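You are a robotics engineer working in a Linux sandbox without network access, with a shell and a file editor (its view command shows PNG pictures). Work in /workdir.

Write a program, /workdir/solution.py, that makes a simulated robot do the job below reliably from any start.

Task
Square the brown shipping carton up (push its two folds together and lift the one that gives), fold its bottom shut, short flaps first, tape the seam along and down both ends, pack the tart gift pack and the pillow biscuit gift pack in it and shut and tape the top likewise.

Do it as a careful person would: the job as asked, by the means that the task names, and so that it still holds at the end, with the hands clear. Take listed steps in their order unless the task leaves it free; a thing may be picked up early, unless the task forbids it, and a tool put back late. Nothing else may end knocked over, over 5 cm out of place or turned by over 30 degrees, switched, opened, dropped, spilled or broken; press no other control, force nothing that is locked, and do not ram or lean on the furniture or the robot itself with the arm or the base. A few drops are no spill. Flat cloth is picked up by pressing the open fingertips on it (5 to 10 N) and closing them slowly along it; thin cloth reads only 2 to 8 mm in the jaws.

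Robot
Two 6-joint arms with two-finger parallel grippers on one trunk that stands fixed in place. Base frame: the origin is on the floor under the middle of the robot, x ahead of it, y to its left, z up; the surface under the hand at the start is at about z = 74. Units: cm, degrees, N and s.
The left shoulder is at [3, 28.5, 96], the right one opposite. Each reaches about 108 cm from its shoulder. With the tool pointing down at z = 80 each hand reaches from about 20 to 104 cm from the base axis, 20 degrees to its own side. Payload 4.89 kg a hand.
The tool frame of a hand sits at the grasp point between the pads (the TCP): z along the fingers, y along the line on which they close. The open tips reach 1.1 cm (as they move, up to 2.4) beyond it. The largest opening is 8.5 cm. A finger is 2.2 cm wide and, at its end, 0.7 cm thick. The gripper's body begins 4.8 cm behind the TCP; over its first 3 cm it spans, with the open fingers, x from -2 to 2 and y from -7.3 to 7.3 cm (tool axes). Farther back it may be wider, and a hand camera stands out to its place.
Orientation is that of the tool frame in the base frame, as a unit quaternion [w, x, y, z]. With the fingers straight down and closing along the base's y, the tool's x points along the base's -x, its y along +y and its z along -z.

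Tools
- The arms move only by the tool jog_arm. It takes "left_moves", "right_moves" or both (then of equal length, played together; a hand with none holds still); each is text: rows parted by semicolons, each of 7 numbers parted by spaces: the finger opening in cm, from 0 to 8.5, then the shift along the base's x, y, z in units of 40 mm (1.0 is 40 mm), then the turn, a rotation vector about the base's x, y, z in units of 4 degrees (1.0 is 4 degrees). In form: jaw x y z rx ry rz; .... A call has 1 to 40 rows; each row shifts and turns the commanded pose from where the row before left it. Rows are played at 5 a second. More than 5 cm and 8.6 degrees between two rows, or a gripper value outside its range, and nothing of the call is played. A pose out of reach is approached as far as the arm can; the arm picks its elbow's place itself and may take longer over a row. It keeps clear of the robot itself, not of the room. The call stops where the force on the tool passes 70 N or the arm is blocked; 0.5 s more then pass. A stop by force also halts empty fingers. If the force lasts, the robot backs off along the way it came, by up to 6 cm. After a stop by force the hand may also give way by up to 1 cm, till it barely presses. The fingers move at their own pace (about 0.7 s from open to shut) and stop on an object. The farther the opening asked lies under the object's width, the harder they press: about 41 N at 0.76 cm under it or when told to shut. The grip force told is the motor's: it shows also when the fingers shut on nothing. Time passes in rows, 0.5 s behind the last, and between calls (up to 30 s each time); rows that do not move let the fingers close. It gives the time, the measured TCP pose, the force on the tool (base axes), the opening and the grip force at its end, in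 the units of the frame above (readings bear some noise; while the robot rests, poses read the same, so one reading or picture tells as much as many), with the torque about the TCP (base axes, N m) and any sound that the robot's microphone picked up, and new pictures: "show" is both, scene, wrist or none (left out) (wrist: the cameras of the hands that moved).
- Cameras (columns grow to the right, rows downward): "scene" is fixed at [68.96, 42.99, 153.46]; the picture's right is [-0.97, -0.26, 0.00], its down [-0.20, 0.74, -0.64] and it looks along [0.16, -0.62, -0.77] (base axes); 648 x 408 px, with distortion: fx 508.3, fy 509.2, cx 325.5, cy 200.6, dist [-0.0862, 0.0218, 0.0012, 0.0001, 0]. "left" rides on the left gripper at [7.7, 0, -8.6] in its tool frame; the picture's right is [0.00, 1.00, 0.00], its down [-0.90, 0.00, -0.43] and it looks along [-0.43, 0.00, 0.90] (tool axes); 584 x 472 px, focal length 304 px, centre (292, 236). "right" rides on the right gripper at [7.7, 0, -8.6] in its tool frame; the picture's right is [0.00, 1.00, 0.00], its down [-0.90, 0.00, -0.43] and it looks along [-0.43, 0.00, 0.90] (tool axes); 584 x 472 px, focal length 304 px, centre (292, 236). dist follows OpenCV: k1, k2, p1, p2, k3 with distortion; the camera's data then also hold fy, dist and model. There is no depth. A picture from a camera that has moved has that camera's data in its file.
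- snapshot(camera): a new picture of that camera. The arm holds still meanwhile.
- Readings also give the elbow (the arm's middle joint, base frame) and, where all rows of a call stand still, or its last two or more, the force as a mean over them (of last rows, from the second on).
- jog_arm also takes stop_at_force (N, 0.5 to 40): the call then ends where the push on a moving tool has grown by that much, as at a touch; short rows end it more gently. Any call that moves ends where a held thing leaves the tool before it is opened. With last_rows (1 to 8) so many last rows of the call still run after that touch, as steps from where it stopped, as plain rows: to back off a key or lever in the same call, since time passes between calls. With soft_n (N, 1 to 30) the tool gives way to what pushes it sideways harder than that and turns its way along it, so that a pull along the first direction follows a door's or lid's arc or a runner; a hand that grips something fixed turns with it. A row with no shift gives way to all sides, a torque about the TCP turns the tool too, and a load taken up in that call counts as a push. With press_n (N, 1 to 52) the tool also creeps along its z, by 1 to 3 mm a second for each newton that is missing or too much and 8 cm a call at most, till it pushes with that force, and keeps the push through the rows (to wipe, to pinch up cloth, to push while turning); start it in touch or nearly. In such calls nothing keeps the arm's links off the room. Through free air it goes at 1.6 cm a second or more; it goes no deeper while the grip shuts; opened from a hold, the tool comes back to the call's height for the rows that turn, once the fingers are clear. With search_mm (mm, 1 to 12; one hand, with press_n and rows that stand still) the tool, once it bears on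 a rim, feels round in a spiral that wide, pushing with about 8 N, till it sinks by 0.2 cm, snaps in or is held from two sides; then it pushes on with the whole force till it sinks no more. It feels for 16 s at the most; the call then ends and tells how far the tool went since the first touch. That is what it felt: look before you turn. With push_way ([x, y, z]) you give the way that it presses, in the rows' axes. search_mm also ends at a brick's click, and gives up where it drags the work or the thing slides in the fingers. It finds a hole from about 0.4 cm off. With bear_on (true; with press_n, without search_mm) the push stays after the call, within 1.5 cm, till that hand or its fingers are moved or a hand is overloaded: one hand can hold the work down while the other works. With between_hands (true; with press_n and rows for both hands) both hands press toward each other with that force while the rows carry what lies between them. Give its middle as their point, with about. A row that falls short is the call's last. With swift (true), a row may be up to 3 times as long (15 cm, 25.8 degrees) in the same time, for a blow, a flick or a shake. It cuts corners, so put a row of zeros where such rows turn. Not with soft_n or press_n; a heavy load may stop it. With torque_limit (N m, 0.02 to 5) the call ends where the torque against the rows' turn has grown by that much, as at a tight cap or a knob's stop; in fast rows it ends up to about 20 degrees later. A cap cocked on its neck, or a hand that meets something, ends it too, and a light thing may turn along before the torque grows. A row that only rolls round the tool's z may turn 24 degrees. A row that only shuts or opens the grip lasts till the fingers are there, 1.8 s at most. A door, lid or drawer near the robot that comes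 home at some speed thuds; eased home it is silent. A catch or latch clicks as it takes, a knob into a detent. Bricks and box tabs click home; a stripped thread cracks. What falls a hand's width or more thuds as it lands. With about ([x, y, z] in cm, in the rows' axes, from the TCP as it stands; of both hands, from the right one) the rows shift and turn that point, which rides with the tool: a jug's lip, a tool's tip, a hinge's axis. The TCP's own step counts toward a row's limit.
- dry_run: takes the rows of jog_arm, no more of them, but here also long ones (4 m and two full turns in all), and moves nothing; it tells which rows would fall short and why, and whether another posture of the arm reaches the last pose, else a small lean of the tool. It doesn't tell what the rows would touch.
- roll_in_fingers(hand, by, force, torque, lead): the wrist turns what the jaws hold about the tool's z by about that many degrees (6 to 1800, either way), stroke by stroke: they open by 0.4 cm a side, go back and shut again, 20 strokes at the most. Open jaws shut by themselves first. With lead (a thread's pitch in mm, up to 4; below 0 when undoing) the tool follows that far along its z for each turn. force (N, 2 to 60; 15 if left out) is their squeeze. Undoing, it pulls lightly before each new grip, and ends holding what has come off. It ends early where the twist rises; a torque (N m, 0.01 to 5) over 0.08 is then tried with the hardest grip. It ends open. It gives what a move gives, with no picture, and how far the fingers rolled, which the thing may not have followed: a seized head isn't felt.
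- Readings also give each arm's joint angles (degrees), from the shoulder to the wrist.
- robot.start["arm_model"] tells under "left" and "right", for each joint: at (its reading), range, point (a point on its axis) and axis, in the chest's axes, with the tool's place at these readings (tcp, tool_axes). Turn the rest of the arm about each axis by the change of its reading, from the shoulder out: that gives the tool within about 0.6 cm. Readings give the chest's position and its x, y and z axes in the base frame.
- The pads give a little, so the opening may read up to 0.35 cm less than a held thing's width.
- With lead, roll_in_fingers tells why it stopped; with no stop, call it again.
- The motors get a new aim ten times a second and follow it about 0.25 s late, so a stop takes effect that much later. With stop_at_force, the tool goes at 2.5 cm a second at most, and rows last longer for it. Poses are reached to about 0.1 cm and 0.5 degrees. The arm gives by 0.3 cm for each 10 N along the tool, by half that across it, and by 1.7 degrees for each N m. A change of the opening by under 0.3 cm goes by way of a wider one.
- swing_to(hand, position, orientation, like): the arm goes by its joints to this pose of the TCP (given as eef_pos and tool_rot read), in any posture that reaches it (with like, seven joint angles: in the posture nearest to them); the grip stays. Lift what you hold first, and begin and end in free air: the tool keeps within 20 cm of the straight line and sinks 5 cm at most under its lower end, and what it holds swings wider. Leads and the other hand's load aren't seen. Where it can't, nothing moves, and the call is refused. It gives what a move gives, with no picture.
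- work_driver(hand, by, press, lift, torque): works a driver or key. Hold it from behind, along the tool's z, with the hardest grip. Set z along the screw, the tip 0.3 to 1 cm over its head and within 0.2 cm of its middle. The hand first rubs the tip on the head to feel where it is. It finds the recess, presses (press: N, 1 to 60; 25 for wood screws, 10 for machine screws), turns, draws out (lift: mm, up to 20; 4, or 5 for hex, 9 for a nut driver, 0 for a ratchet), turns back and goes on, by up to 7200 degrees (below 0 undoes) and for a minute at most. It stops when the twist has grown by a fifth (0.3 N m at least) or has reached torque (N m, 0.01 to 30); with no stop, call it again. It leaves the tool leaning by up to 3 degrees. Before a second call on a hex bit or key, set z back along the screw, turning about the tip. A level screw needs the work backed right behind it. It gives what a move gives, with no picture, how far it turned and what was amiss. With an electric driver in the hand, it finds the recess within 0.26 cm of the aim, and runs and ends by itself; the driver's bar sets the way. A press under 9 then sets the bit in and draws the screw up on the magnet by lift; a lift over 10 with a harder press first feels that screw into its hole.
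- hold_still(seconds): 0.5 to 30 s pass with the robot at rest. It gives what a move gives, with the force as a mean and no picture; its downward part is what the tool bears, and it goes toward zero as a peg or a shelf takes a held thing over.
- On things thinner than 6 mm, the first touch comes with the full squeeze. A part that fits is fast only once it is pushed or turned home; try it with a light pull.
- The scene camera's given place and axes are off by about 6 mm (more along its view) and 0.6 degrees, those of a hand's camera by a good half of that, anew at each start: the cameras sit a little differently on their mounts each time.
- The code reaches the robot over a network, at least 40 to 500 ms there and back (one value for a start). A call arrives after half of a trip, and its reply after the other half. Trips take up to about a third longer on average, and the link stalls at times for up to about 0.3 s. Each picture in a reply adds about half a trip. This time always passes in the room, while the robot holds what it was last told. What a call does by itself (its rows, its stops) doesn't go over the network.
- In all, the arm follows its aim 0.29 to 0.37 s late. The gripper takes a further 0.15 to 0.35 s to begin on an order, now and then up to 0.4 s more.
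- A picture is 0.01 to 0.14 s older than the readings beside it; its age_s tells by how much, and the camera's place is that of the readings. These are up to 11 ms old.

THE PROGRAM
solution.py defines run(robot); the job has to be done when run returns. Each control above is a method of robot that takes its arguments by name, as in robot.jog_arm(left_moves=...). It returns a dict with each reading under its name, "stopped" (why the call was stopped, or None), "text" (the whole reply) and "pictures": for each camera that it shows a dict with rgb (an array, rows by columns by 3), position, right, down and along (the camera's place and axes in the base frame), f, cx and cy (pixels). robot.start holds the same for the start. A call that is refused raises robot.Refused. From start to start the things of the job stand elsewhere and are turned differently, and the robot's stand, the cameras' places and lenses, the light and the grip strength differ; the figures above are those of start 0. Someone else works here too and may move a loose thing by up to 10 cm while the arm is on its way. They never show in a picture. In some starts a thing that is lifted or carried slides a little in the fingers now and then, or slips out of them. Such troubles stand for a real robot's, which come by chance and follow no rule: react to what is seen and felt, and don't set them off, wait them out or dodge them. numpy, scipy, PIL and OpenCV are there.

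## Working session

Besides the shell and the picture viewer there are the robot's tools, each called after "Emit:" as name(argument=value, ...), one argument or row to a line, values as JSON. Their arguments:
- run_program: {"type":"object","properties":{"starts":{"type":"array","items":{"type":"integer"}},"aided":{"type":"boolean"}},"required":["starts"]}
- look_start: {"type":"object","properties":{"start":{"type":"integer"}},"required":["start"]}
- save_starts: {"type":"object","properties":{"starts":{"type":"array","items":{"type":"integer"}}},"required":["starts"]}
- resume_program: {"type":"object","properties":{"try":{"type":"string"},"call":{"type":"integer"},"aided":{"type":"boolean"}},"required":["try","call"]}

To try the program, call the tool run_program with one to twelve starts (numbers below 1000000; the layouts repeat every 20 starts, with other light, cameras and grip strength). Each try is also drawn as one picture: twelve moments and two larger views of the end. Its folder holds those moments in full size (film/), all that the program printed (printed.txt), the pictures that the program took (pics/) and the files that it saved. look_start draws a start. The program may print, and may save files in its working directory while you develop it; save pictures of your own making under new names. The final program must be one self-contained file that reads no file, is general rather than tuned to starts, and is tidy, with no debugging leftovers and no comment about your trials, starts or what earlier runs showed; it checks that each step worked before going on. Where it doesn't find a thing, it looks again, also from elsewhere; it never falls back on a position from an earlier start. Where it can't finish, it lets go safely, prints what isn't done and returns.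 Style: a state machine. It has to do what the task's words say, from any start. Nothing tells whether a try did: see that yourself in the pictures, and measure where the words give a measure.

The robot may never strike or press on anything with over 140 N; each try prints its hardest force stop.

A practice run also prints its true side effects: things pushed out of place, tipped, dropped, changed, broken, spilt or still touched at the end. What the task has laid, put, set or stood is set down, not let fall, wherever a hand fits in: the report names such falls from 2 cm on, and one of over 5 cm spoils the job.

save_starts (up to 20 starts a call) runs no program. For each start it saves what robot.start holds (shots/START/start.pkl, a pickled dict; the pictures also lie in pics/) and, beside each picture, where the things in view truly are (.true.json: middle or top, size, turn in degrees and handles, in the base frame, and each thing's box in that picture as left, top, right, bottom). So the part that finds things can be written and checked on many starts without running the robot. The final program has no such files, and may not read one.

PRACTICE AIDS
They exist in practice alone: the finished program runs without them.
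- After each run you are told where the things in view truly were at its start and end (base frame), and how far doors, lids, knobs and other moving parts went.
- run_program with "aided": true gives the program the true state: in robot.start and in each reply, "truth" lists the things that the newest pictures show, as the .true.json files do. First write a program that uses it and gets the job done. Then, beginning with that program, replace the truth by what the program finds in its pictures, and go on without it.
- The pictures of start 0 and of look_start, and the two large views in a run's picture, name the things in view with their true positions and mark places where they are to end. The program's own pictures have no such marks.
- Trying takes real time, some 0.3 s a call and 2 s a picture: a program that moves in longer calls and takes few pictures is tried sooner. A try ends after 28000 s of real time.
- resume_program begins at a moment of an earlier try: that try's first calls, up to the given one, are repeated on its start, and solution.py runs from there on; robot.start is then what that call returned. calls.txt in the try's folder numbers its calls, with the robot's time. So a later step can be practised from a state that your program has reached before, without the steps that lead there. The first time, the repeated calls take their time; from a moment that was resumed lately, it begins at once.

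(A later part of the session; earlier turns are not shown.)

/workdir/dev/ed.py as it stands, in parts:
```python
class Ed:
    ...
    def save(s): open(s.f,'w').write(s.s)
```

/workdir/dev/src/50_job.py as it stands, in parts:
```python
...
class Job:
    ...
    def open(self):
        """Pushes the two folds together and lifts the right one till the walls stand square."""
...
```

```bash
cd /workdir && cat dev/src/30_carton.py dev/src/40_eyes.py
```

```text
# ---------------------------------------------------------------- the things' shapes

CORNERS = np.array(list(itertools.product((-1, 1), repeat=3)), float)


class Carton:
    """Four walls and eight flaps.

    The frame sits in the middle of the tube: x along the long walls, z toward the bottom end.
    angle is that between the walls (2 flat, 90 square). flaps[end][wall] is how far a flap is
    folded in; end 0 is the bottom, walls 0 and 1 are the short ones, 2 and 3 the long ones.
    """

    def __init__(self, pose, angle=90.0, flaps=None):
        self.pose = pose
        self.angle = angle
        self.flaps = np.zeros((2, 4)) if flaps is None else np.array(flaps, float)

    def wall(self, index):
        """A wall's frame in the middle of its board: x along it, y outward, z toward the bottom."""
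        along = vec(cos(self.angle), sin(self.angle), 0) * SHORT / 2
        middle = (-X * LONG / 2, X * LONG / 2, -along, along)[index]
        yaw = (self.angle, self.angle + 180, 180, 0)[index]
        return self.pose @ shift(middle) @ turn(Z, yaw) @ shift(0, BOARD / 2, 0)

    def boards(self):
        """The eight corners of each wall and flap, as an array of 12 x 8 x 3."""
        boards = []
        for index in range(4):
            frame = self.wall(index)
            width, hinge = (SHORT, SHORT_HINGE) if index < 2 else (LONG, LONG_HINGE)
            boards.append(place(frame, CORNERS * [width / 2, BOARD / 2, hinge]))
            for end, sign in enumerate((1, -1)):
                flap = frame @ shift(0, 0, sign * hinge) @ turn(X, sign * self.flaps[end, index])
                boards.append(place(flap @ shift(0, 0, sign * FLAP / 2), CORNERS * [width / 2 - 0.2, BOARD / 2, FLAP / 2]))
        return np.array(boards)

    def posed(self, pose):
        return Carton(pose, self.angle, self.flaps)

    def resting(self, gap=0.0):
        """The same carton, moved up or down till it is that far above the table."""
        return self.posed(shift(0, 0, TABLE + gap - self.boards()[..., 2].min()) @ self.pose)

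    def varied(self, values):
        """The carton shifted and turned on the table, with other angles of its walls and flaps."""
        pose = level(*(self.pose[:3, 3] + [values[0], values[1], 0]), values[2]) @ shift(-self.pose[:3, 3]) @ self.pose
        return Carton(pose, self.angle + values[3], self.flaps + values[4:].reshape(2, 4)).resting()

    def doubt(self):
        """How far each value of varied may be off: flaps that stand free are the least sure."""
        if self.angle < 10:
            return vec(3, 3, 10, *np.full(9, 0.01))
        ups = self.pose[2, 2] * vec(1, -1)
        flaps = np.where(ups[:, None] > 0.7, 12, np.where(self.flaps > 80, 0.01, 2))
        return vec(3, 3, 10, 2 if abs(ups[0]) > 0.7 else 8, *flaps.ravel())

    def footing(self):
        """A level frame in the middle of a standing carton, x along the seam and away from the robot."""
        return level(*self.pose[:3, 3], wrap(heading(self.pose), 180))

    def other_shapes(self, end):
        """The shapes that a carton in this place can have while an end is being shut."""
        x, y = self.pose[:2, 3]
        across = self.pose[:3, 1]
        frame = self.footing() if abs(across[2]) > 0.7 else level(x, y, 0, wrap(np.degrees(np.arctan2(-across[0], across[1])), 180))
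        folds = [(a, b, 0, 0) for a in (0, 85) for b in (0, 85)] + [(88, 88, a, b) for a in (50, 90) for b in (50, 90)]
        if end == 0:
            return ([lying(x, y, -90, angle) for angle in (2, 45, 85)]
                    + [Carton(frame, 88, [flaps, np.zeros(4)]).resting() for flaps in folds])
        folds += [(a, a, -27, -27) for a in (0, 85)]
        return ([Carton(frame @ turn(Y, by), 90, [np.full(4, 90), np.zeros(4)]).resting() for by in (0, 90, -90)]
                + [Carton(frame @ turn(Y, 180), 90, [np.full(4, 90), flaps]).resting() for flaps in folds])


def lying(x, y, yaw, angle):
    """A carton that lies on a long wall; yaw is the direction of the fold that gives."""
    return Carton(level(x, y, 0, yaw) @ turn(X, 90), angle).resting()


class Pack:
    """A gift pack; the frame sits in its middle, x along it."""

    def __init__(self, name, pose, size=PACK):
        self.name, self.pose, self.size = name, pose, size

    def shape(self, pose=None):
        return place(self.pose if pose is None else pose, CORNERS[None] * self.size / 2)

    def grip(self, slant, tilt=0):
        """A hand's pose in the pack's frame: just under its top, leaning along it by slant and across it by tilt."""
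        return shift(0, 0, self.size[2] / 2 - 0.7) @ turn(X, tilt) @ lean(-X, slant, X)

    def rolled(self):
        """The same pack lying on its other side."""
        size = self.size[[0, 2, 1]]
        return Pack(self.name, shift(0, 0, (size[2] - self.size[2]) / 2) @ self.pose, size)


def disc(x, y, radius, half):
    """A round slab about the z axis, made of crossing solids."""
    return [place(level(x, y, 0, yaw), CORNERS * [radius * cos(7.5), radius * sin(15), half]) for yaw in range(0, 180, 30)]


# The tape gun's frame: the origin in the roller, x along the handle toward the roller, y toward the roll.
GUN_SHAPE = np.array([CORNERS * [6.55, 1.08, 1.0] + [-22.9, 3.18, 0], CORNERS * [6.55, 0.65, 1.45] + [-22.9, 3.18, 0],
                      *disc(-10.05, 5.95, 5.27, 2.4)])
GUN_MIDDLE = vec(-13.95, 4.9, 0)
GUN_HEIGHT = 2.9
GUN_TORQUE = 0.33       # N m about the grip, while it is held level
GUN_GRIP = shift(-20.3, 3.1, 0) @ facing(X - Z, -X - Z)

# The table's frame is at its near right corner, the leaflet's in the middle of its foot.
TABLE_SHAPE = np.array([(CORNERS + [1, 1, 0]) * [34, 41, 0.01]])
LEAFLET_SHAPE = np.array([place(turn(Y, 27), (CORNERS + Z) * [0.1, 21, 15.4])])
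LEAFLET_POINTS = place(turn(Y, 27), [(0, y, z) for y in range(-21, 22, 2) for z in range(0, 31, 2)])


# ---------------------------------------------------------------- finding the things

def grid(xs, ys, zs):
    """All points with these coordinates, as rows and columns; one of the three is a single number."""
    return np.squeeze(np.stack(np.meshgrid(xs, ys, zs, indexing="ij"), -1))


def fit_rigid(views, colour, shape, pose, known):
    """A thing that lies on the table near a pose: its fitted pose and the fit."""
    middle = place(pose, shape.mean((0, 1)))

    def moved(values):
        return level(*(middle + [*values[:2], 0]), values[2]) @ shift(-middle) @ pose

    fit = Fit(views, colour, lambda values: place(moved(values), shape), vec(3, 3, 10), known)
    return moved(fit.values), fit


def slot_depth(views, carton):
    """How dark the slots between the upper flaps of a flat carton are where they should be."""
    points = place(carton.pose, grid(np.arange(-1.5, 1.6, 0.15) + (SHORT - LONG) / 2, 0.5, [-11, -9, -7, 7, 9, 11]))
    profiles = [np.log(view.colours(points).sum(2) + 6).mean(1) for view in views if view.shows(points) > 0.99]
    return sum(np.median(profile) - profile.min() for profile in profiles)


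class Eyes:
    """Takes pictures with the hands' cameras and learns their colour casts and mounts as it goes.

    The finders give None for what they do not find within reach (cm) and swing (degrees) of a guess.
    """

    def __init__(self, rig):
        self.rig = rig
        self.casts = dict.fromkeys(HANDS)
        self.mounts = np.zeros(12)
        self.known = np.eye(12)

    def look(self, hands=HANDS):
        return [self.view(hand, self.rig.robot.snapshot(camera=hand)["pictures"][hand]) for hand in hands]

    def view(self, hand, picture):
        self.casts[hand] = colour_cast(np.asarray(picture["rgb"], np.float32), self.casts[hand])
        hands = np.concatenate([hand_shape(self.rig.pose(h), self.rig.width(h)) for h in HANDS])
        return View(picture, hand, hands, self.casts[hand], self.mounts.reshape(2, 6)[HANDS.index(hand)])

    def find(self, views, colour, shape, guess, reach, swing):
        """The best pose for a shape and how well the views support it."""
        start = search(views, colour, place(guess, shape), reach, swing) @ guess if reach else guess
        pose, fit = fit_rigid(views, colour, shape, start, self.known)
        return pose, fit.support * (fit.length > 100)

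    def table(self, views):
        pose, support = self.find(views, "table", TABLE_SHAPE, level(55, -66, TABLE, 0), 24, 0)
        return pose if support > 0.35 else None

    def leaflet(self, views, table):
        pose, support = self.find(views, "paper", LEAFLET_SHAPE, table @ shift(42, 44, 0), 16, 0)
        return pose if support > 0.4 else None

    def gun(self, views, guess, reach):
        pose, support = self.find(views, "gun", GUN_SHAPE, guess, reach, 180)
        return pose if support > (0.55 if reach else 0.35) else None

    def pack(self, views, guess, reach):
        found = []
        for pack, bonus in ((guess, 0.12), (guess.rolled(), 0.0)):
            pose, support = self.find(views, pack.name, pack.shape(np.eye(4)), pack.pose, reach, 90)
            found += [(support + bonus, Pack(pack.name, pose, pack.size))] * int(support > 0.5)
        return max(found, key=lambda pair: pair[0])[1] if found else None

    def fit_carton(self, views, guess):
        fit = Fit(views, "carton", lambda values: guess.varied(values).boards(), guess.doubt(), self.known)
        values = fit.values.copy()
        values[4:] *= np.abs(values[4:]) > 18       # a flap counts as bent only where that is plain
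        return guess.varied(values), fit

    def carton(self, views, guess, end, reach):
        """The carton in the guessed shape, or in another if that covers its colour better."""
        def covers(carton):
            return overlap(views, "carton", [carton.boards()])[0]

        def sought(carton):
            return carton.posed(search(views, "carton", carton.boards(), reach, 90, against=0.6) @ carton.pose)

        def best(found):
            return max(found, key=lambda pair: (pair[1].support > 0.62, covers(pair[0]) * (1.015 if pair is found[0] else 1)))

        carton, fit = self.fit_carton(views, guess)
        if fit.support < 0.72:
            carton, fit = best([self.fit_carton(views, sought(guess)), (carton, fit)])
        others = carton.other_shapes(end)
        others = [sought(other) for other in others] if fit.support < 0.72 else [o for o in others if covers(o) > covers(carton)]
        carton, fit = best([(carton, fit)] + [self.fit_carton(views, other) for other in others])
        if fit.support < 0.62 or fit.length < 300:
            return None
        if fit.support > 0.8:
            self.mounts += fit.mounts
            self.known += 0.5 * (fit.known - self.known)
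        if carton.angle > 15:
            return carton
        turned = lying(*carton.pose[:2, 3], heading(carton.pose) + 180, carton.angle)
        return max(carton, turned, key=lambda flat: slot_depth(views, flat))

    def held_gun(self, view, guess):
        """The gun's pose, from where the tape on its roller shows across the seam and up."""
        ups, sides = np.arange(-5, 5.01, 0.1), np.arange(-8, 8.01, 0.1)
        marks = colour_marks(view.colours(place(guess, grid(-ups, 0, sides))), view.cast)["tape"]
        marks = ndimage.grey_closing(marks, (11, 1))        # fills the glint on the roller
        stencil = np.where((np.abs(sides[45:-45]) < TAPE_WIDTH / 2) & (ups[25:60, None] > -ROLLER), 1, -1)
        match = cv2.matchTemplate(marks.astype(np.float32), stencil.astype(np.float32), cv2.TM_CCORR) / stencil.size
        row, column = np.unravel_index(match.argmax(), match.shape)
        if match.max() < 0.25:
            return None
        pivot = GUN_GRIP[:3, 3]
        swing = np.degrees(np.arcsin((sides[column] + 3.5) / pivot[0]))
        return guess @ shift(pivot) @ turn(Y, swing) @ shift(-pivot - (ups[row] + 2.5) * X)

    def held_pack(self, view, guess):
        """The pack as it sits between the fingers by now."""
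        def pose(values):
            return guess.pose @ shift(values[0], 0, values[1]) @ turn(Y, values[2]) @ turn(Z, values[3])

        fit = Fit([view], guess.name, lambda values: guess.shape(pose(values)), vec(1, 0.3, 3, 3), self.known,
                  reaches=(50, 40, 30, 20, 14, 9, 6, 5, 5))
        return Pack(guess.name, pose(fit.values), guess.size) if fit.support > 0.35 else None

    @staticmethod
    def in_carton(views, name, carton):
        """How many square cm of a pack's colour show through the open top."""
        points = place(carton.footing(), grid(np.arange(-9, 9.1, 0.25), np.arange(-6, 6.1, 0.25), SHORT_HINGE))
        return max((view.sample(view.marks[name], view.pixels(points)) > 0.5).sum() for view in views) / 16

    @staticmethod
    def tape_shown(views, carton):
        """How far the colour differs from that of the card beside it, where the tape is weakest on each face."""
        frame = carton.footing() @ shift(0, 0, LONG_HINGE + BOARD / 2)
        across, wall, down = vec(-5, -4, -0.7, 0.7, 4, 5), LONG / 2 + BOARD, [-1.5, -2.5, -3.5]
        faces = {"far end": (X, grid(wall, across, down)), "near end": (-X, grid(-wall, across, down)),
                 "seam": (Z, grid(np.arange(-9, 10), across, 0).swapaxes(0, 1))}
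        shown = {}
        for name, (normal, points) in faces.items():
            points = place(frame, points)
            view = max(views, key=lambda v: unit(v.camera[:3, 3] - points[0, 0]) @ frame[:3, :3] @ normal * v.shows(points))
            colours = np.log(view.colours(points) + 6)
            warmth = colours[..., 0] - colours[..., 2]
            shown[name] = np.abs(warmth[2:4] - np.median(warmth[[0, 1, 4, 5]], axis=0)).min()
        return shown
```

```bash
cd /workdir && cat dev/src/35_view.py; cat dev/truth.py; cat dev/lg.sh; cat dev/build.py
```

```text
# ---------------------------------------------------------------- fitting shapes to pictures

# A shape is an array of solids, each with eight corners in the order of CORNERS.
EDGES = np.array([(i, j) for i in range(8) for j in range(i + 1, 8) if bin(i ^ j).count("1") == 1])
MOUNT_DOUBT = 0.25          # how far off a hand's camera may sit (cm and degrees)
TABLE_CHROMA, CARD_CHROMA = vec(-0.17, 0.16), vec(0.21, 0.34)


def edge_points(shape):
    """Points spread along all edges of a shape: solids x edges x points x 3."""
    parts = np.linspace(0, 1, 25)[:, None]
    return shape[:, EDGES[:, 0], None] * (1 - parts) + shape[:, EDGES[:, 1], None] * parts


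def nudge(values):
    """A small pose from three shifts and three turns."""
    m = shift(values[:3])
    m[:3, :3] = Rotation.from_rotvec(np.radians(values[3:])).as_matrix()
    return m


def hand_shape(pose, jaw):
    """A rough hull of a gripper and its wrist."""
    def solid(*levels):
        return [(x * half, y, z) for half, near, far, z in levels for x in (-1, 1) for y in (near, far)]

    inner = jaw / 2 - 0.15
    knuckle = (1.6, inner, inner + 3.1, -1.6)
    finger = np.array([solid((1.25, inner, inner + 1.1, tip_reach(jaw) + 0.15), knuckle),
                       solid(knuckle, (2.0, 1.0, 8.2, -6.8))])
    body = [solid((3.4, -7.5, 7.5, -5.6), (4.5, -4.5, 4.5, -30))]
    return place(pose, np.concatenate([finger, finger * [1, -1, 1], body]))


def ramp(value, no, yes):
    return np.clip(2 * (value - no) / (yes - no) - 1, -1, 1)


def chroma(rgb):
    """Two numbers for each pixel that shade does not change: red over green and green over blue."""
    return -np.diff(np.log(cv2.GaussianBlur(rgb, (0, 0), 0.8) + 6), axis=2)


def colour_cast(rgb, cast):
    """A camera's cast, from the table's green; without an earlier one, the green is told by the card's brown beside it."""
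    colours = chroma(rgb)[rgb.max(2) > 60]
    if cast is None:
        def count(colour):
            return np.sum(np.abs(colours[::10] - colour).max(1) < 0.04)

        cast = max(np.mgrid[-0.2:0.21:0.04, -0.2:0.21:0.04].reshape(2, -1).T,
                   key=lambda by: count(TABLE_CHROMA + by) * (count(CARD_CHROMA + by) + 20))
    green = colours[np.linalg.norm(colours - TABLE_CHROMA - cast, axis=1) < 0.12]
    return np.median(green, axis=0) - TABLE_CHROMA if len(green) > 15000 else cast


def colour_marks(rgb, cast):
    """How much each pixel speaks for (1) or against (-1) each colour; black ones say nothing."""
    warm, deep = np.moveaxis(chroma(rgb) - cast, 2, 0)
    light, lowest = rgb.max(2), np.minimum.reduce
    marks = {
        "tart": lowest([ramp(warm, 0.1, 0.26), ramp(warm - deep, 0.0, 0.15)]),
        "pillow": lowest([ramp(deep - 2 * warm, 0.17, 0.37), ramp(deep, 0.42, 0.62), ramp(warm, -0.1, 0.0)]),
        "tape": lowest([ramp(deep, 0.44, 0.6), ramp(warm, 0.17, 0.25), ramp(deep - warm, 0.14, 0.28),
                        ramp(deep - 2 * warm, 0.5, 0.35)]),
        "blue": lowest([ramp(-warm, 0.15, 0.3), ramp(-deep, 0.08, 0.25)]),
        "table": lowest([ramp(-warm, 0.05, 0.13), ramp(deep - warm, 0.14, 0.28), ramp(deep, 0.0, 0.08)]),
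        "paper": lowest([ramp(warm, -0.06, 0.0), ramp(warm + deep, 0.4, 0.25), ramp(light, 70, 120)]),
    }
    marks["carton"] = lowest([ramp(warm, -0.02, 0.09), ramp(warm + deep, 0.24, 0.42), -marks["tart"], -marks["pillow"]])
    marks["gun"] = np.maximum(marks["tape"], marks["blue"])
    black = lowest([ramp(light, 50, 35), ramp(np.hypot(warm, deep), 0.2, 0.1)]).clip(0, 1)
    return {name: mark * (1 - black) for name, mark in marks.items()}


class View:
    """A picture with its camera; what the hands hide says nothing."""

    def __init__(self, picture, hand, hands_shape, cast, mount):
        self.hand, self.cast, self.mount = hand, cast, mount
        self.camera = shift(picture["position"])
        self.camera[:3, :3] = np.array([picture[axis] for axis in ("right", "down", "along")]).T
        self.focus = vec(picture["f"], picture.get("fy", picture["f"]))
        self.centre = vec(picture["cx"], picture["cy"])
        self.bend = np.array(picture.get("dist", np.zeros(5)), float)
        self.rgb = cv2.GaussianBlur(np.asarray(picture["rgb"], np.float32), (0, 0), 0.8)
        self.size = self.rgb.shape[:2]
        self.clear = 1 - self.cover(hands_shape)
        self.marks = {name: (mark * self.clear).astype(np.float32) for name, mark in colour_marks(self.rgb, cast).items()}

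    def pixels(self, points, mount=None):
        """Where points lie in the picture; nan for those beside or behind the camera."""
        seen = place(inverse(self.camera @ nudge(self.mount if mount is None else mount)), points)
        flat = seen[..., :2] / np.where(seen[..., 2:] > 0.8, seen[..., 2:], np.nan)
        square = np.minimum((flat ** 2).sum(-1, keepdims=True), 1.0)
        return flat * (1 + self.bend[0] * square + self.bend[1] * square ** 2) * self.focus + self.centre

    def cover(self, shape):
        """The mask of what a shape covers in the picture."""
        return paint(self.pixels(edge_points(shape)).reshape(len(shape), -1, 2), self.size)

    def sample(self, image, pixels):
        at = np.nan_to_num(pixels, nan=-9.0).astype(np.float32)
        return cv2.remap(image, at[..., 0], at[..., 1], cv2.INTER_LINEAR)

    def colours(self, points):
        """The picture's colours at a grid of points."""
        return self.sample(self.rgb, self.pixels(points))

    def shows(self, points):
        """The share of some points that lie in the picture, clear of the hands."""
        return self.sample(self.clear, self.pixels(points.reshape(1, -1, 3))).mean()

    def outline(self, shape, mount):
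        """The edge points that lie on the shape's outline: their numbers, outward normals and spacing."""
        pixels = self.pixels(edge_points(shape), mount)
        mask = paint(pixels.reshape(len(shape), -1, 2), self.size)
        along = np.gradient(pixels, axis=2).reshape(-1, 2)
        spacing = np.linalg.norm(along, axis=1) + 1e-9
        normals = along[:, ::-1] * [1, -1] / spacing[:, None]
        pixels = pixels.reshape(-1, 2)
        ahead, behind = (self.sample(mask, (pixels + side * 1.4 * normals)[None])[0] for side in (1, -1))
        usable = self.sample(self.clear, (pixels[:, None] + normals[:, None] * vec(-4, 0, 4)[:, None])).min(1) > 0.99
        numbers = np.flatnonzero(usable & (np.abs(ahead - behind) > 0.7))
        return numbers, (normals * np.sign(behind - ahead)[:, None])[numbers], spacing[numbers]

    def border(self, colour, pixels, normals, reach):
        """How far out along each normal the colour ends, and how clearly (0 to 1)."""
        offsets = np.arange(-reach - 4.0, reach + 5)
        lines = pixels[:, None] + normals[:, None] * offsets[:, None]
        drop = ndimage.correlate1d(self.sample(self.marks[colour], lines), np.r_[np.ones(4), 0, -np.ones(4)] / 4)
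        best = np.argmax((drop * (1 - 0.4 * (offsets / reach) ** 2))[:, 4:-4], axis=1) + 4
        rows = np.arange(len(best))
        window = best[:, None] + np.arange(-3, 4)
        contrast = (np.gradient(self.sample(self.rgb, lines), axis=1) ** 2).sum(2) + 1e-3
        pull = (contrast * np.clip(drop, 0.01, None))[rows[:, None], window] ** 2
        return (pull * offsets[window]).sum(1) / pull.sum(1), np.clip(drop[rows, best] - 0.7, 0, 0.8) / 0.8


def paint(solids, size):
    mask = np.zeros(size, np.float32)
    for pixels in solids:
        pixels = pixels[~np.isnan(pixels[:, 0])]
        if len(pixels) > 2:
            cv2.fillConvexPoly(mask, cv2.convexHull((pixels * 8).astype(np.int32)), 1, shift=3)
    return mask


def overlap(views, colour, shapes, against=1.0):
    """For each of many shapes, the sum of what the pixels that it covers say for a colour."""
    total = np.zeros(len(shapes))
    for view in views:
        marks = cv2.resize(view.marks[colour], None, fx=0.25, fy=0.25, interpolation=cv2.INTER_AREA)
        marks[marks < 0] *= against
        for number, pixels in enumerate((view.pixels(np.asarray(shapes)) - 1.5) / 4):
            total[number] += np.vdot(marks, paint(pixels, marks.shape))
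    return total


def search(views, colour, shape, reach, swing, against=0.2):
    """The level move, within reach (cm) and swing (degrees), that lays a shape on the most of a colour."""
    middle = shape.mean((0, 1))

    def move(x, y, yaw):
        return level(*(middle + [x, y, 0]), yaw) @ shift(-middle)

    step = vec(4, 4, 30)
    grid = vec(*itertools.product(*(np.arange(-int(r / s), int(r / s) + 1) for r, s in zip((reach, reach, swing), step))))
    tries = grid * step
    for _ in range(4):
        scores = overlap(views, colour, [place(move(*t), shape) for t in tries], against)
        best = tries[np.argsort(-scores)[:3]]
        step /= 2
        tries = np.unique((best[:, None] + vec(*itertools.product((-1, 0, 1), repeat=3)) * step).reshape(-1, 3), axis=0)
    return move(*best[0])


class Fit:
    """Varies a shape till its outline lies on the border of a colour in all views.

    shape_of turns values into a shape; doubt tells how far each value is likely to be from 0. The
    cameras' mounts are fitted along; known tells how well they are known already. support is the
    part of the outline that was found, length how much of it was in view (pixels).
    """

    def __init__(self, views, colour, shape_of, doubt, known, reaches=(20, 16, 12, 9, 7, 5, 4, 4, 4)):
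        count = len(doubt)
        doubt = np.r_[doubt, np.full(12, MOUNT_DOUBT)]
        prior = linalg.block_diag(np.eye(count), known)
        values = np.zeros(len(doubt))
        for reach in reaches:
            shapes = [shape_of(values[:count] + 0.02 * step) for step in np.eye(count + 1, count, -1) * doubt[:count]]
            points = [edge_points(shape).reshape(-1, 3) for shape in shapes]
            firmness, pull = prior.copy(), -prior @ (values / doubt)
            self.length, found = 1e-6, 0.0
            for view in views:
                own = count + 6 * HANDS.index(view.hand) + np.arange(6)
                mount = view.mount + values[own]
                numbers, normals, spacing = view.outline(shapes[0], mount)
                if len(numbers) == 0:
                    continue
                pixels = [view.pixels(p[numbers], mount) for p in points]
                pixels += [view.pixels(points[0][numbers], mount + 0.02 * step) for step in np.diag(doubt[own])]
                slope = np.zeros((len(numbers), len(doubt)))
                slope[:, np.r_[:count, own]] = np.nan_to_num(((pixels[1:] - pixels[0]) * normals).sum(2).T / 0.02)
                miss, clarity = view.border(colour, pixels[0], normals, reach)
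                blur = np.hypot(1, 0.07 * view.focus[0] / np.linalg.norm(points[0][numbers] - view.camera[:3, 3], axis=1))
                weight = clarity * spacing / (1 + (2.5 * miss / reach / blur) ** 2) / (reach * blur) ** 2
                firmness += slope.T @ (slope * weight[:, None])
                pull += slope.T @ (miss * weight)
                self.length += spacing.sum()
                found += spacing[(clarity > 0.3) & (np.abs(miss) < 2.5 * blur)].sum()
            values += np.linalg.solve(firmness, pull) * doubt
        self.values, self.mounts = values[:count], values[count:]
        self.known = np.linalg.inv(np.linalg.inv(firmness)[count:, count:])
        self.support = found / self.length


import builtins, io, time
NAMES={'tart':'tart gift pack','pillow':'pillow biscuit gift pack'}
class _P(pickle.Pickler):
    def persistent_id(s,o):
        if type(o).__name__ in('Carton','Pack','Roller'): return (type(o).__name__,{k:v for k,v in o.__dict__.items() if k!='rig'})
class _U(pickle.Unpickler):
    def persistent_load(s,p): o=object.__new__(globals()[p[0]]); o.__dict__.update(p[1]); return o
def dump(o,f): _P(open(f,'wb')).dump(o)
def undump(f): return _U(open(f,'rb')).load()
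def fmt(o):
    if isinstance(o,Carton): return 'K%s y%.0f z%.2f a%.0f %s'%(o.pose[:3,3].round(1),heading(o.pose),o.pose[2,2],o.angle,o.flaps.round().astype(int).tolist())
    if isinstance(o,Pack): return o.name+fmt(o.pose)+' w%.1f'%o.size[1]
    if isinstance(o,np.ndarray) and o.shape==(4,4): return '%s y%.1f'%(o[:3,3].round(1),heading(o))
    if isinstance(o,dict): return str({k:round(float(v),2) for k,v in o.items()})
    return str(o)
_run=run
def run(robot):
    spy=Spy(robot); log=open('log.txt','w'); D=dict(pics=[],state='',fit=None,trouble=0)
    def say(*a):
        builtins.print(*a,file=log,flush=True); l=' '.join(map(str,a))
        if not l.startswith(('roll','#','==','.')): builtins.print(l[:260])
    globals()['print']=say
    if RESUME:
        R=undump(RESUME); spy.start=dict(spy.start); spy.start['arm_model']=R['model']; spy.start['chest position']=R['chest']; spy.n=R['n']
        if 'left_eef_pos' not in spy.start: spy.start.update(R['now']); spy.last=spy.start
    def elook(s,hands=HANDS):
        D['pics']=[]; spy.T={}; V=[]
        for h in hands:
            r=spy.snapshot(camera=h); p=dict(r['pictures'][h],truth=r.get('truth'),name=h,tools={h:s.rig.pose(h) for h in HANDS},jaws={h:s.rig.width(h) for h in HANDS})
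            V.append(s.view(h,p)); D['pics'].append(p)
        dump(dict(pictures=D['pics'],state=D['state'],mounts=s.mounts,casts=s.casts,known=s.known),'see_%03d.pkl'%spy.n); D['calls']=[]
        return V
    Eyes.look=elook
    fi=Fit.__init__
    def finit(s,*a,**k): fi(s,*a,**k); D['fit']=s; D['fits'].append(s.support)
    Fit.__init__=finit; D['depth']=0; D['fits']=[]
    def hook(name):
        f=getattr(Eyes,name); static=isinstance(Eyes.__dict__[name],staticmethod)
        def g(s,*a):
            if not D['depth']: D['fits']=[]
            D['depth']+=1; t0=time.process_time()
            try: r=f(*a) if static else f(s,*a)
            finally: D['depth']-=1
            if D['depth']: return r
            D['calls'].append((name,a[1:],r[0] if name=='fit_carton' else r)); dump(D['calls'],'ask_%03d.pkl'%spy.n)
            o=r[0] if name=='fit_carton' else r; e=''; bad=o is None
            if isinstance(o,Carton) and spy.K() is not None:
                d,w=between(spy.K(),o.pose); e='err %s %.1f a%.0f'%(d.round(1),np.linalg.norm(w),o.angle-spy.ang)
                fl=[o.flaps[i,j]-spy.T[k]['now'] for i,en in enumerate(('bottom','top')) for j,wn in enumerate(('left','right','front','back')) for k in ['C %s %s flap'%(wn,en)] if k in spy.T]
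                e+=' f%.0f'%max(fl+[0],key=abs); bad=np.linalg.norm(d)>.8 or np.linalg.norm(w)>3 or max(map(abs,fl+[0]))>25
            elif isinstance(o,Pack) and NAMES[o.name] in spy.T:
                d=o.pose[:3,3]-spy.T[NAMES[o.name]]['centre']; e='err %s'%d.round(1); bad=np.linalg.norm(d)>.7
            elif 'gun' in name and o is not None and 'blue tape gun' in spy.T:
                d=place(o,GUN_MIDDLE)-spy.T['blue tape gun']['centre']; e='err %s'%d.round(1); bad=np.linalg.norm(d)>.8
            say('%s%d %s'%('?' if bad else '#',spy.n,name),fmt(o),'sup',np.round(D['fits'],2)[:6],e,'%.0fs'%(time.process_time()-t0))
            return r
        setattr(Eyes,name,g)
    for n in 'table leaflet gun pack carton fit_carton held_gun held_pack in_carton tape_shown'.split(): hook(n)
    rp=Roller.press
    def press(s,spots,push):
        n=len(s.rig.heard); r=rp(s,spots,push); rig=s.rig
        say('roll',np.round(spots[-1],1),((s.weight-rig.force('right'))@s.frame[:3,:3]).round(1),s.off.round(2),rig.heard[n:].replace('heard:',''),rig.width('right'),'T%.2f'%np.linalg.norm(rig.now['right_torque'])); return r
    Roller.press=press
    def state(name):
        f=getattr(Job,name)
        def g(s):
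            if RESUME and not R.get('used'):
                R['used']=1; s.__dict__.update(R['job']); s.rig.__dict__.update(R['rig']); s.eyes.__dict__.update(R['eyes'])
                if s.roller: s.roller.rig=s.rig
                return R['state']
            st=D['state']=name.replace('_',' '); spy.trace=st in TRACE and st
            if st==UNTIL: return None
            pick=lambda o,ks:{k:getattr(o,k) for k in ks.split()}
            dump(dict(state=st,n=spy.n,model=spy.start['arm_model'],chest=spy.start['chest position'],now={k:v for k,v in s.rig.now.items() if k not in('pictures','truth')},
                job={k:v for k,v in s.__dict__.items() if k not in('rig','eyes')},rig=pick(s.rig,'aim jaw holds'),eyes=pick(s.eyes,'casts mounts known')),'state_%d.pkl'%spy.n)
            say('== %s @%d t%.0f'%(st,spy.n,spy.last['t']))
            try: return f(s)
            except Trouble:
                builtins.print('@%d'%spy.n,end=' '); spy.feel(); D['trouble']+=1
                save(spy.snapshot(camera='scene')['pictures']['scene'],'trouble%d'%spy.n)
                if D['trouble']>MAXT: import traceback; say(traceback.format_exc()[-150:]); return None
                raise
        setattr(Job,name,g)
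    for n in 'survey look lay_out open stand align fold_short fold_long take_gun aim_roller tape_far_end tape_seam tape_near_end put_gun_back check_seam turn_over spread take_pack put_pack check_pack recover give_up finish'.split()+MORE_STATES: 
        if hasattr(Job,n): state(n)
    _run(spy)
MORE_STATES=['move_over','straighten_gun','find_gun','bring_pack']
#!/bin/bash
# lg.sh RUN : short log of each start
for d in /workdir/runs/$1_start*; do echo "--- ${d##*/}"; grep -v -E "^roll|^==|^#[0-9]+  t=" $d/log.txt | awk '/^\?/ || /tape_shown|in_carton/ || !/^#/' | cut -c1-${2:-150} | head -${3:-25}; done
"""build.py: final; build.py dev [r=RUN:CALL] [u=STATE] [real] [extra.py]"""
import sys,glob
src=''.join(open(f).read() for f in sorted(glob.glob('/workdir/dev/src/*.py')))
A=sys.argv[1:]
if A:
    o=dict(a.split('=') for a in A if '=' in a); res=None
    if 'r' in o:
        run,call=o['r'].split(':'); run,_,st=run.partition('_'); d=glob.glob('/workdir/runs/%03d_start%s'%(int(run),st or '*'))[0]; res=glob.glob(d+'/state_%s.pkl'%call)[0]
    src+='\n\nRESUME=%r; UNTIL=%r; MAXT=%r; TRACE=%r\n'%(res,o.get('u','').replace('_',' '),int(o.get('m',6)),o.get('t','').replace('_',' ').split(','))
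    src+=''.join(open(f).read()+'\n' for f in ['/workdir/dev/aid.py','/workdir/dev/truth.py']+[a for a in A if a.endswith('.py')])
open('/workdir/solution.py','w').write(src)
```

```bash
cd /workdir && cat dev/aid.py; ls runs | tail -30; ls runs/044_start93 | head -50; grep -n -E "^roll|^==" runs/044_start93/log.txt | tail -52 | cut -c1-130
```

```text
import pickle, sys
from PIL import Image
np.set_printoptions(precision=2, suppress=True, linewidth=200)
class Spy:
    """wraps robot: logs calls, collects truth"""
    def __init__(s,robot): s.r=robot; s.start=robot.start; s.Refused=robot.Refused; s.T={}; s.ever={}; s.last=robot.start; s.n=0; s.trace=False; s.take(robot.start)
    def take(s,r):
        for t in r.get('truth') or []: s.T[t['name'].replace('brown shipping carton','C')]=s.ever[t['name']]=t
        if 'left_eef_pos' in r: s.last=r
        return r
    def __getattr__(s,name):
        def f(**k):
            r=s.take(getattr(s.r,name)(**k)); s.n+=1
            if name in('jog_arm','swing_to'):
                known=('t:','left_','right_','chest','picture','stopped','left joints','right joints','stops so far','hardest press')+(('heard: rip',) if 'snap' not in r['text'] else ())
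                ex=' | '.join(l for l in r['text'].split('\n') if l and not l.startswith(known))[:260]
                st=r['stopped'] or ''
                if 'changed by as much' in st: st='touch'
                if ex or (st and st!='touch'): print('  !%d'%s.n,st[:110],ex)
                if s.trace: s.traced(r)
            return r
        return f
    def traced(s,r):
        n=s.n; T=s.see(('scene',),'t%03d'%n); K=s.K(); o='  t%d'%n
        if K is not None:
            o+=' K%s y%.0f z%.2f a%.0f '%(K[:3,3].round(1),heading(K),K[2,2],s.ang)+' '.join('%s=%.0f'%(k[2].upper()+k.split()[2][0],t['now']) for k,t in sorted(T.items()) if 'flap' in k and abs(t['now'])>3)
        f=lambda h:np.array(r.get(h+'_mean force',r[h+'_wrist_force'])).round(0).astype(int).tolist()
        g=T.get('blue tape gun')
        if g and r['right_gripper_width']<3 and g['centre'][2]>79:
            w,x,y,z=r['right_tool_rot']; m=shift(r['right_eef_pos']); m[:3,:3]=Rotation.from_quat([x,y,z,w]).as_matrix(); G=m@inverse(GUN_GRIP)
            o+=' gun%s'%(place(inverse(G),g['centre'])-[-13.95,4.9,0]).round(1)
        for k,nm in NAMES.items():
            if nm in T and s.trace in('take pack','put pack'): o+=' %s%s t%d'%(k[0],np.round(T[nm]['centre'],1),T[nm]['tilt'])
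        print(o,'L',f('left'),'R',f('right'))
    def see(s,cams=('scene',),name=None):
        s.T={}
        for c in cams:
            r=s.snapshot(camera=c)
            if name: save(r['pictures'][c],name+('_'+c[0] if len(cams)>1 else ''),r.get('truth'))
        return s.T
    def state(s,tag='',cams=('scene',),name=None):
        T=s.see(cams,name); c=T.get('C')
        w=[t['now'] for k,t in T.items() if k in('C left wall','C right wall')]+[180-t['now'] for k,t in T.items() if k=='C back wall']
        fl=' '.join('%s=%.0f'%(k[2].upper()+k.split()[2][0],t['now']) for k,t in sorted(T.items()) if 'flap' in k and abs(t['now'])>.5)
        K=s.K()
        print('#%d %s:'%(s.n,tag),'ang',w[:1],fl,'' if K is None else 'K %s x%s z%s'%(K[:3,3].round(1),K[:3,0].round(2),K[:3,2].round(2)))
    def K(s):
        """tube frame from whatever parts are seen: x to right wall, y to back wall, z to bottom"""
        T=s.T; w=[t['now'] for k,t in T.items() if k in('C left wall','C right wall')]+[180-t['now'] for k,t in T.items() if k=='C back wall']
        if not w: return None
        a=w[0]; d=vec(cos(a),sin(a),0); n=vec(-sin(a),cos(a),0)
        W={'front':(-7*d-.175*Y,5.05,Y),'back':(7*d+.175*Y,5.05,-Y),'left':(-10*X+.175*n,4.65,-n),'right':(10*X-.175*n,4.65,n)}
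        P=[];Q=[]
        for k,(c,h,inw) in W.items():
            t=T.get('C' if k=='front' else 'C %s wall'%k)
            if t: P.append(c); Q.append(t['centre'])
            for e,g in(('bottom',1),('top',-1)):
                t=T.get('C %s %s flap'%(k,e))
                if t: P+= [c+g*h*Z, c+g*(h+3.6*cos(t['now']))*Z+3.6*sin(t['now'])*inw]; Q+=[t['pivot'],t['centre']]
        P=np.array(P);Q=np.array(Q)
        if len(P)<3 or np.linalg.svd(P-P.mean(0))[1][1]<1: return None
        R,_=Rotation.align_vectors(Q-Q.mean(0),P-P.mean(0)); K=np.eye(4); K[:3,:3]=R.as_matrix(); K[:3,3]=Q.mean(0)-K[:3,:3]@P.mean(0); s.ang=a
        return K
    def feel(s,tag='',hs=HANDS):
        r=s.last
        print('#%d %s t=%.0f'%(s.n,tag,r['t']),*['%s p%s F%s T%s w%.2f'%(h[0].upper(),np.round(r[h+'_eef_pos'],1),np.array(r[h+'_wrist_force']),np.array(r[h+'_torque']),r[h+'_gripper_width']) for h in hs])
def save(p,name,truth=None):
    Image.fromarray(np.asarray(p['rgb']).astype('uint8')).save(name+'.png'); pickle.dump(dict(pic=p,truth=truth),open(name+'.pkl','wb'))
038_start68
039_start65
039_start66
039_start68
040_start65
040_start68
041_start63
042_start65
042_start68
042_start71
042_start72
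042_start73
042_start74
043_start75
043_start76
043_start77
043_start78
043_start79
043_start80
043_start81
043_start82
043_start83
043_start84
043_start85
043_start86
044_start80
044_start82
044_start84
044_start89
044_start93
ask_003.pkl
ask_006.pkl
ask_009.pkl
ask_017.pkl
ask_021.pkl
ask_034.pkl
ask_037.pkl
ask_056.pkl
ask_059.pkl
ask_067.pkl
ask_069.pkl
ask_074.pkl
ask_082.pkl
ask_084.pkl
ask_086.pkl
ask_092.pkl
ask_094.pkl
ask_133.pkl
ask_136.pkl
ask_139.pkl
ask_142.pkl
ask_145.pkl
ask_154.pkl
ask_157.pkl
ask_166.pkl
ask_169.pkl
ask_175.pkl
ask_177.pkl
ask_179.pkl
ask_184.pkl
ask_185.pkl
ask_191.pkl
ask_194.pkl
ask_196.pkl
ask_198.pkl
ask_207.pkl
ask_209.pkl
ask_215.pkl
ask_216.pkl
ask_222.pkl
ask_225.pkl
ask_228.pkl
ask_236.pkl
ask_238.pkl
ask_243.pkl
ask_251.pkl
ask_253.pkl
ask_255.pkl
ask_261.pkl
ask_304.pkl
83:== look @172 t473
85:== take pack @175 t476
88:== put pack @182 t499
91:== check pack @189 t524
93:== look @191 t529
95:== take pack @194 t533
97:== bring pack @196 t538
99:== take pack @205 t598
102:== put pack @212 t621
105:== check pack @220 t652
107:== look @222 t657
109:== fold short @225 t661
111:== look @233 t702
113:== fold long @236 t707
118:== find gun @251 t751
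120:== take gun @253 t760
122:== aim roller @258 t775
124:== tape far end @261 t784
125:roll [ 11.7  -4.8 -30. ] [-0.1  0.2 -0.1] [0.8 0.  0. ]  2.47 T0.14
126:roll [ 11.7  -4.8 -30. ] [-2.5 -0.4 -0.2] [0.24 0.   0.  ]  2.47 T0.45
127:roll [ 11.7  -4.8 -30. ] [-4.  -0.1 -0.4] [-0.07  0.    0.  ]  2.47 T0.68
128:roll [ 11.7  -4.8 -30. ] [-3.6 -0.2 -0.3] [-0.24  0.    0.  ]  2.47 T0.66
129:roll [ 11.7  -4.8 -30. ] [-5.  -0.4 -0.1] [-0.43  0.    0.  ]  rip 2.47 T0.90
131:roll [ 11.7  -3.  -30. ] [-5.2 -0.1  0.4] [-0.49  0.    0.  ]  snap, rip 2.47 T0.93
132:roll [ 11.7  -1.1 -30. ] [-4.9 -0.1  0.3] [-0.54  0.    0.  ]  rip 2.47 T0.94
133:roll [ 11.7  -0.3 -30. ] [-5.3  0.1  0.4] [-0.6  0.   0. ]  rip 2.47 T1.02
134:roll [ 11.7   0.2 -30. ] [-5.4 -0.   0.7] [-0.6  0.   0. ]  2.47 T1.08
135:roll [ 11.7   0.6 -30. ] [-5.4 -0.3  0.7] [-0.6  0.   0. ]  2.47 T1.05
136:roll [ 11.7   1.  -30. ] [-5.  -0.3 -2.5] [-0.6  0.   0. ]  rip 2.47 T0.58
137:roll [ 11.7   1.5 -30. ] [-0.7 -0.2 -0.8] [-0.6  0.   0. ]  2.47 T0.08
138:roll [  9.9   1.4 -10. ] [-1.7 -0.1 -9.5] [-0.6  0.   0.7]  2.44 T0.31
139:== tape seam @276 t818
140:roll [ 7.5  1.4 -8.5] [-0.8 -0.1 -7.5] [-0.6   0.    0.79]  rip 2.44 T0.36
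141:roll [ 5.   1.4 -6. ] [-1.  -0.3 -7.3] [-0.6   0.    0.79]  rip, rip 2.44 T0.27
142:roll [ 2.5  1.4 -3.5] [-1.1  0.1 -7.2] [-0.6   0.    0.78]  rip, rip 2.44 T0.23
143:roll [-1.   1.4  0. ] [-0.7  0.2 -6.6] [-0.6   0.    0.77]  rip, rip 2.44 T0.24
144:roll [-4.   1.4 24.8] [-0.1 -0.  -8.7] [-0.6   0.    0.75]  rip 2.44 T0.29
145:roll [-6.5  1.4 45.4] [-0.5  0.1 -5.7] [-0.6   0.    0.79]  rip, rip 2.41 T0.47
146:roll [-6.5  1.4 45.4] [ 0.5 -0.2 -7.2] [-0.6   0.    0.65]  2.41 T0.51
147:roll [-9.   1.4 66. ] [-0.3  0.1 -7. ] [-0.6   0.    0.63]  rip 2.43 T0.86
148:== tape near end @286 t860
149:roll [-10.    1.4  66. ] [ 0.7 -0.1 -2.1] [-0.6   0.    0.57]  2.4 T0.16
150:roll [-10.5   1.4  66. ] [0.  0.1 0.1] [-0.6   0.    0.57]  2.4 T0.41
151:roll [-11.7  -1.6  66. ] [ 4.4  0.2 -1.1] [0.35 0.   0.57]  rip 2.4 T0.71
152:roll [-11.7  -1.6  66. ] [ 6.8  0.4 -2.5] [0.43 0.   0.57]  2.4 T0.76
153:roll [-11.7  -3.2  66. ] [ 5.3 -0.2 -1.7] [0.34 0.   0.57]  2.4 T0.66
154:roll [-11.7  -4.8  66. ] [ 5.8  0.1 -1.9] [0.37 0.   0.57]  rip 2.4 T0.64
157:== put gun back @297 t884
158:== find gun @302 t907
160:== look @304 t910
162:== check seam @307 t915
164:== finish @310 t921
```

```bash
cd /workdir && ls runs/044_start93 | grep -v -E "^(ask|see|state)_" ; ls runs/044_start93/film | head -20; ls runs/044_start93/pics | tail -8; tail -30 runs/044_start93/printed.txt
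```

```text
calls.txt
film
film.png
log.txt
pics
printed.txt
solution.py
00_0s.png
01_32s.png
02_71s.png
03_102s.png
04_135s.png
05_187s.png
06_275s.png
07_348s.png
08_438s.png
09_572s.png
10_793s.png
11_921s.png
354_left.json
354_left.png
355_right.json
355_right.png
357_left.json
357_left.png
358_right.json
358_right.png
  !124  heard: snap
  !246  left hand out of reach, approached as far as the arm can: row 1 (row 1: the arm can't take that pose from this posture; short by 0.0 cm and 3.0 degrees)
  !268  heard: snap, rip
  !294  heard: snap, rip
  !295  heard: snap
The carton is packed and taped shut.
```

```bash
cd /workdir && python3 - <<'E'
from PIL import Image
fs=['runs/044_start93/film/11_921s.png','runs/044_start93/pics/357_left.png','runs/044_start93/pics/358_right.png','runs/044_start89/film/'+sorted(__import__('os').listdir('runs/044_start89/film'))[-1]]
ims=[Image.open(f).convert('RGB') for f in fs]
print([i.size for i in ims])
W=max(i.size[0] for i in ims);H=max(i.size[1] for i in ims)
m=Image.new('RGB',(2*W,2*H))
for k,i in enumerate(ims): m.paste(i,((k%2)*W,(k//2)*H))
m.save('v/m.png')
E
sed -n 255,300p runs/044_start93/calls.txt | cut -c1-140
```

```text
[(640, 400), (584, 472), (584, 472), (640, 400)]
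255 763.5 s snapshot
256 767.5 s jog_arm
257 771.1 s jog_arm
258 774.6 s jog_arm
259 781.0 s jog_arm
260 783.6 s jog_arm
261 783.8 s snapshot
262 789.4 s jog_arm
263 791.5 s jog_arm
264 793.3 s jog_arm
265 795.0 s jog_arm
266 796.6 s jog_arm
267 798.3 s jog_arm
268 800.6 s jog_arm
269 802.8 s jog_arm
270 804.7 s jog_arm
271 806.3 s jog_arm
272 807.9 s jog_arm
273 809.6 s jog_arm
274 811.2 s jog_arm
275 815.7 s jog_arm
276 817.6 s jog_arm
277 821.0 s jog_arm
278 824.4 s jog_arm
279 827.9 s jog_arm
280 832.2 s jog_arm
281 834.6 s jog_arm
282 838.9 s jog_arm
283 846.3 s jog_arm
284 852.4 s jog_arm
285 854.0 s jog_arm
286 859.6 s jog_arm
287 861.7 s jog_arm
288 863.3 s jog_arm
289 865.4 s jog_arm
290 867.5 s jog_arm
291 869.1 s jog_arm
292 871.3 s jog_arm
293 873.6 s jog_arm
294 877.0 s jog_arm
295 879.9 s jog_arm
296 881.5 s jog_arm
297 884.4 s jog_arm
298 888.6 s jog_arm
299 894.8 s jog_arm
300 901.4 s jog_arm
```

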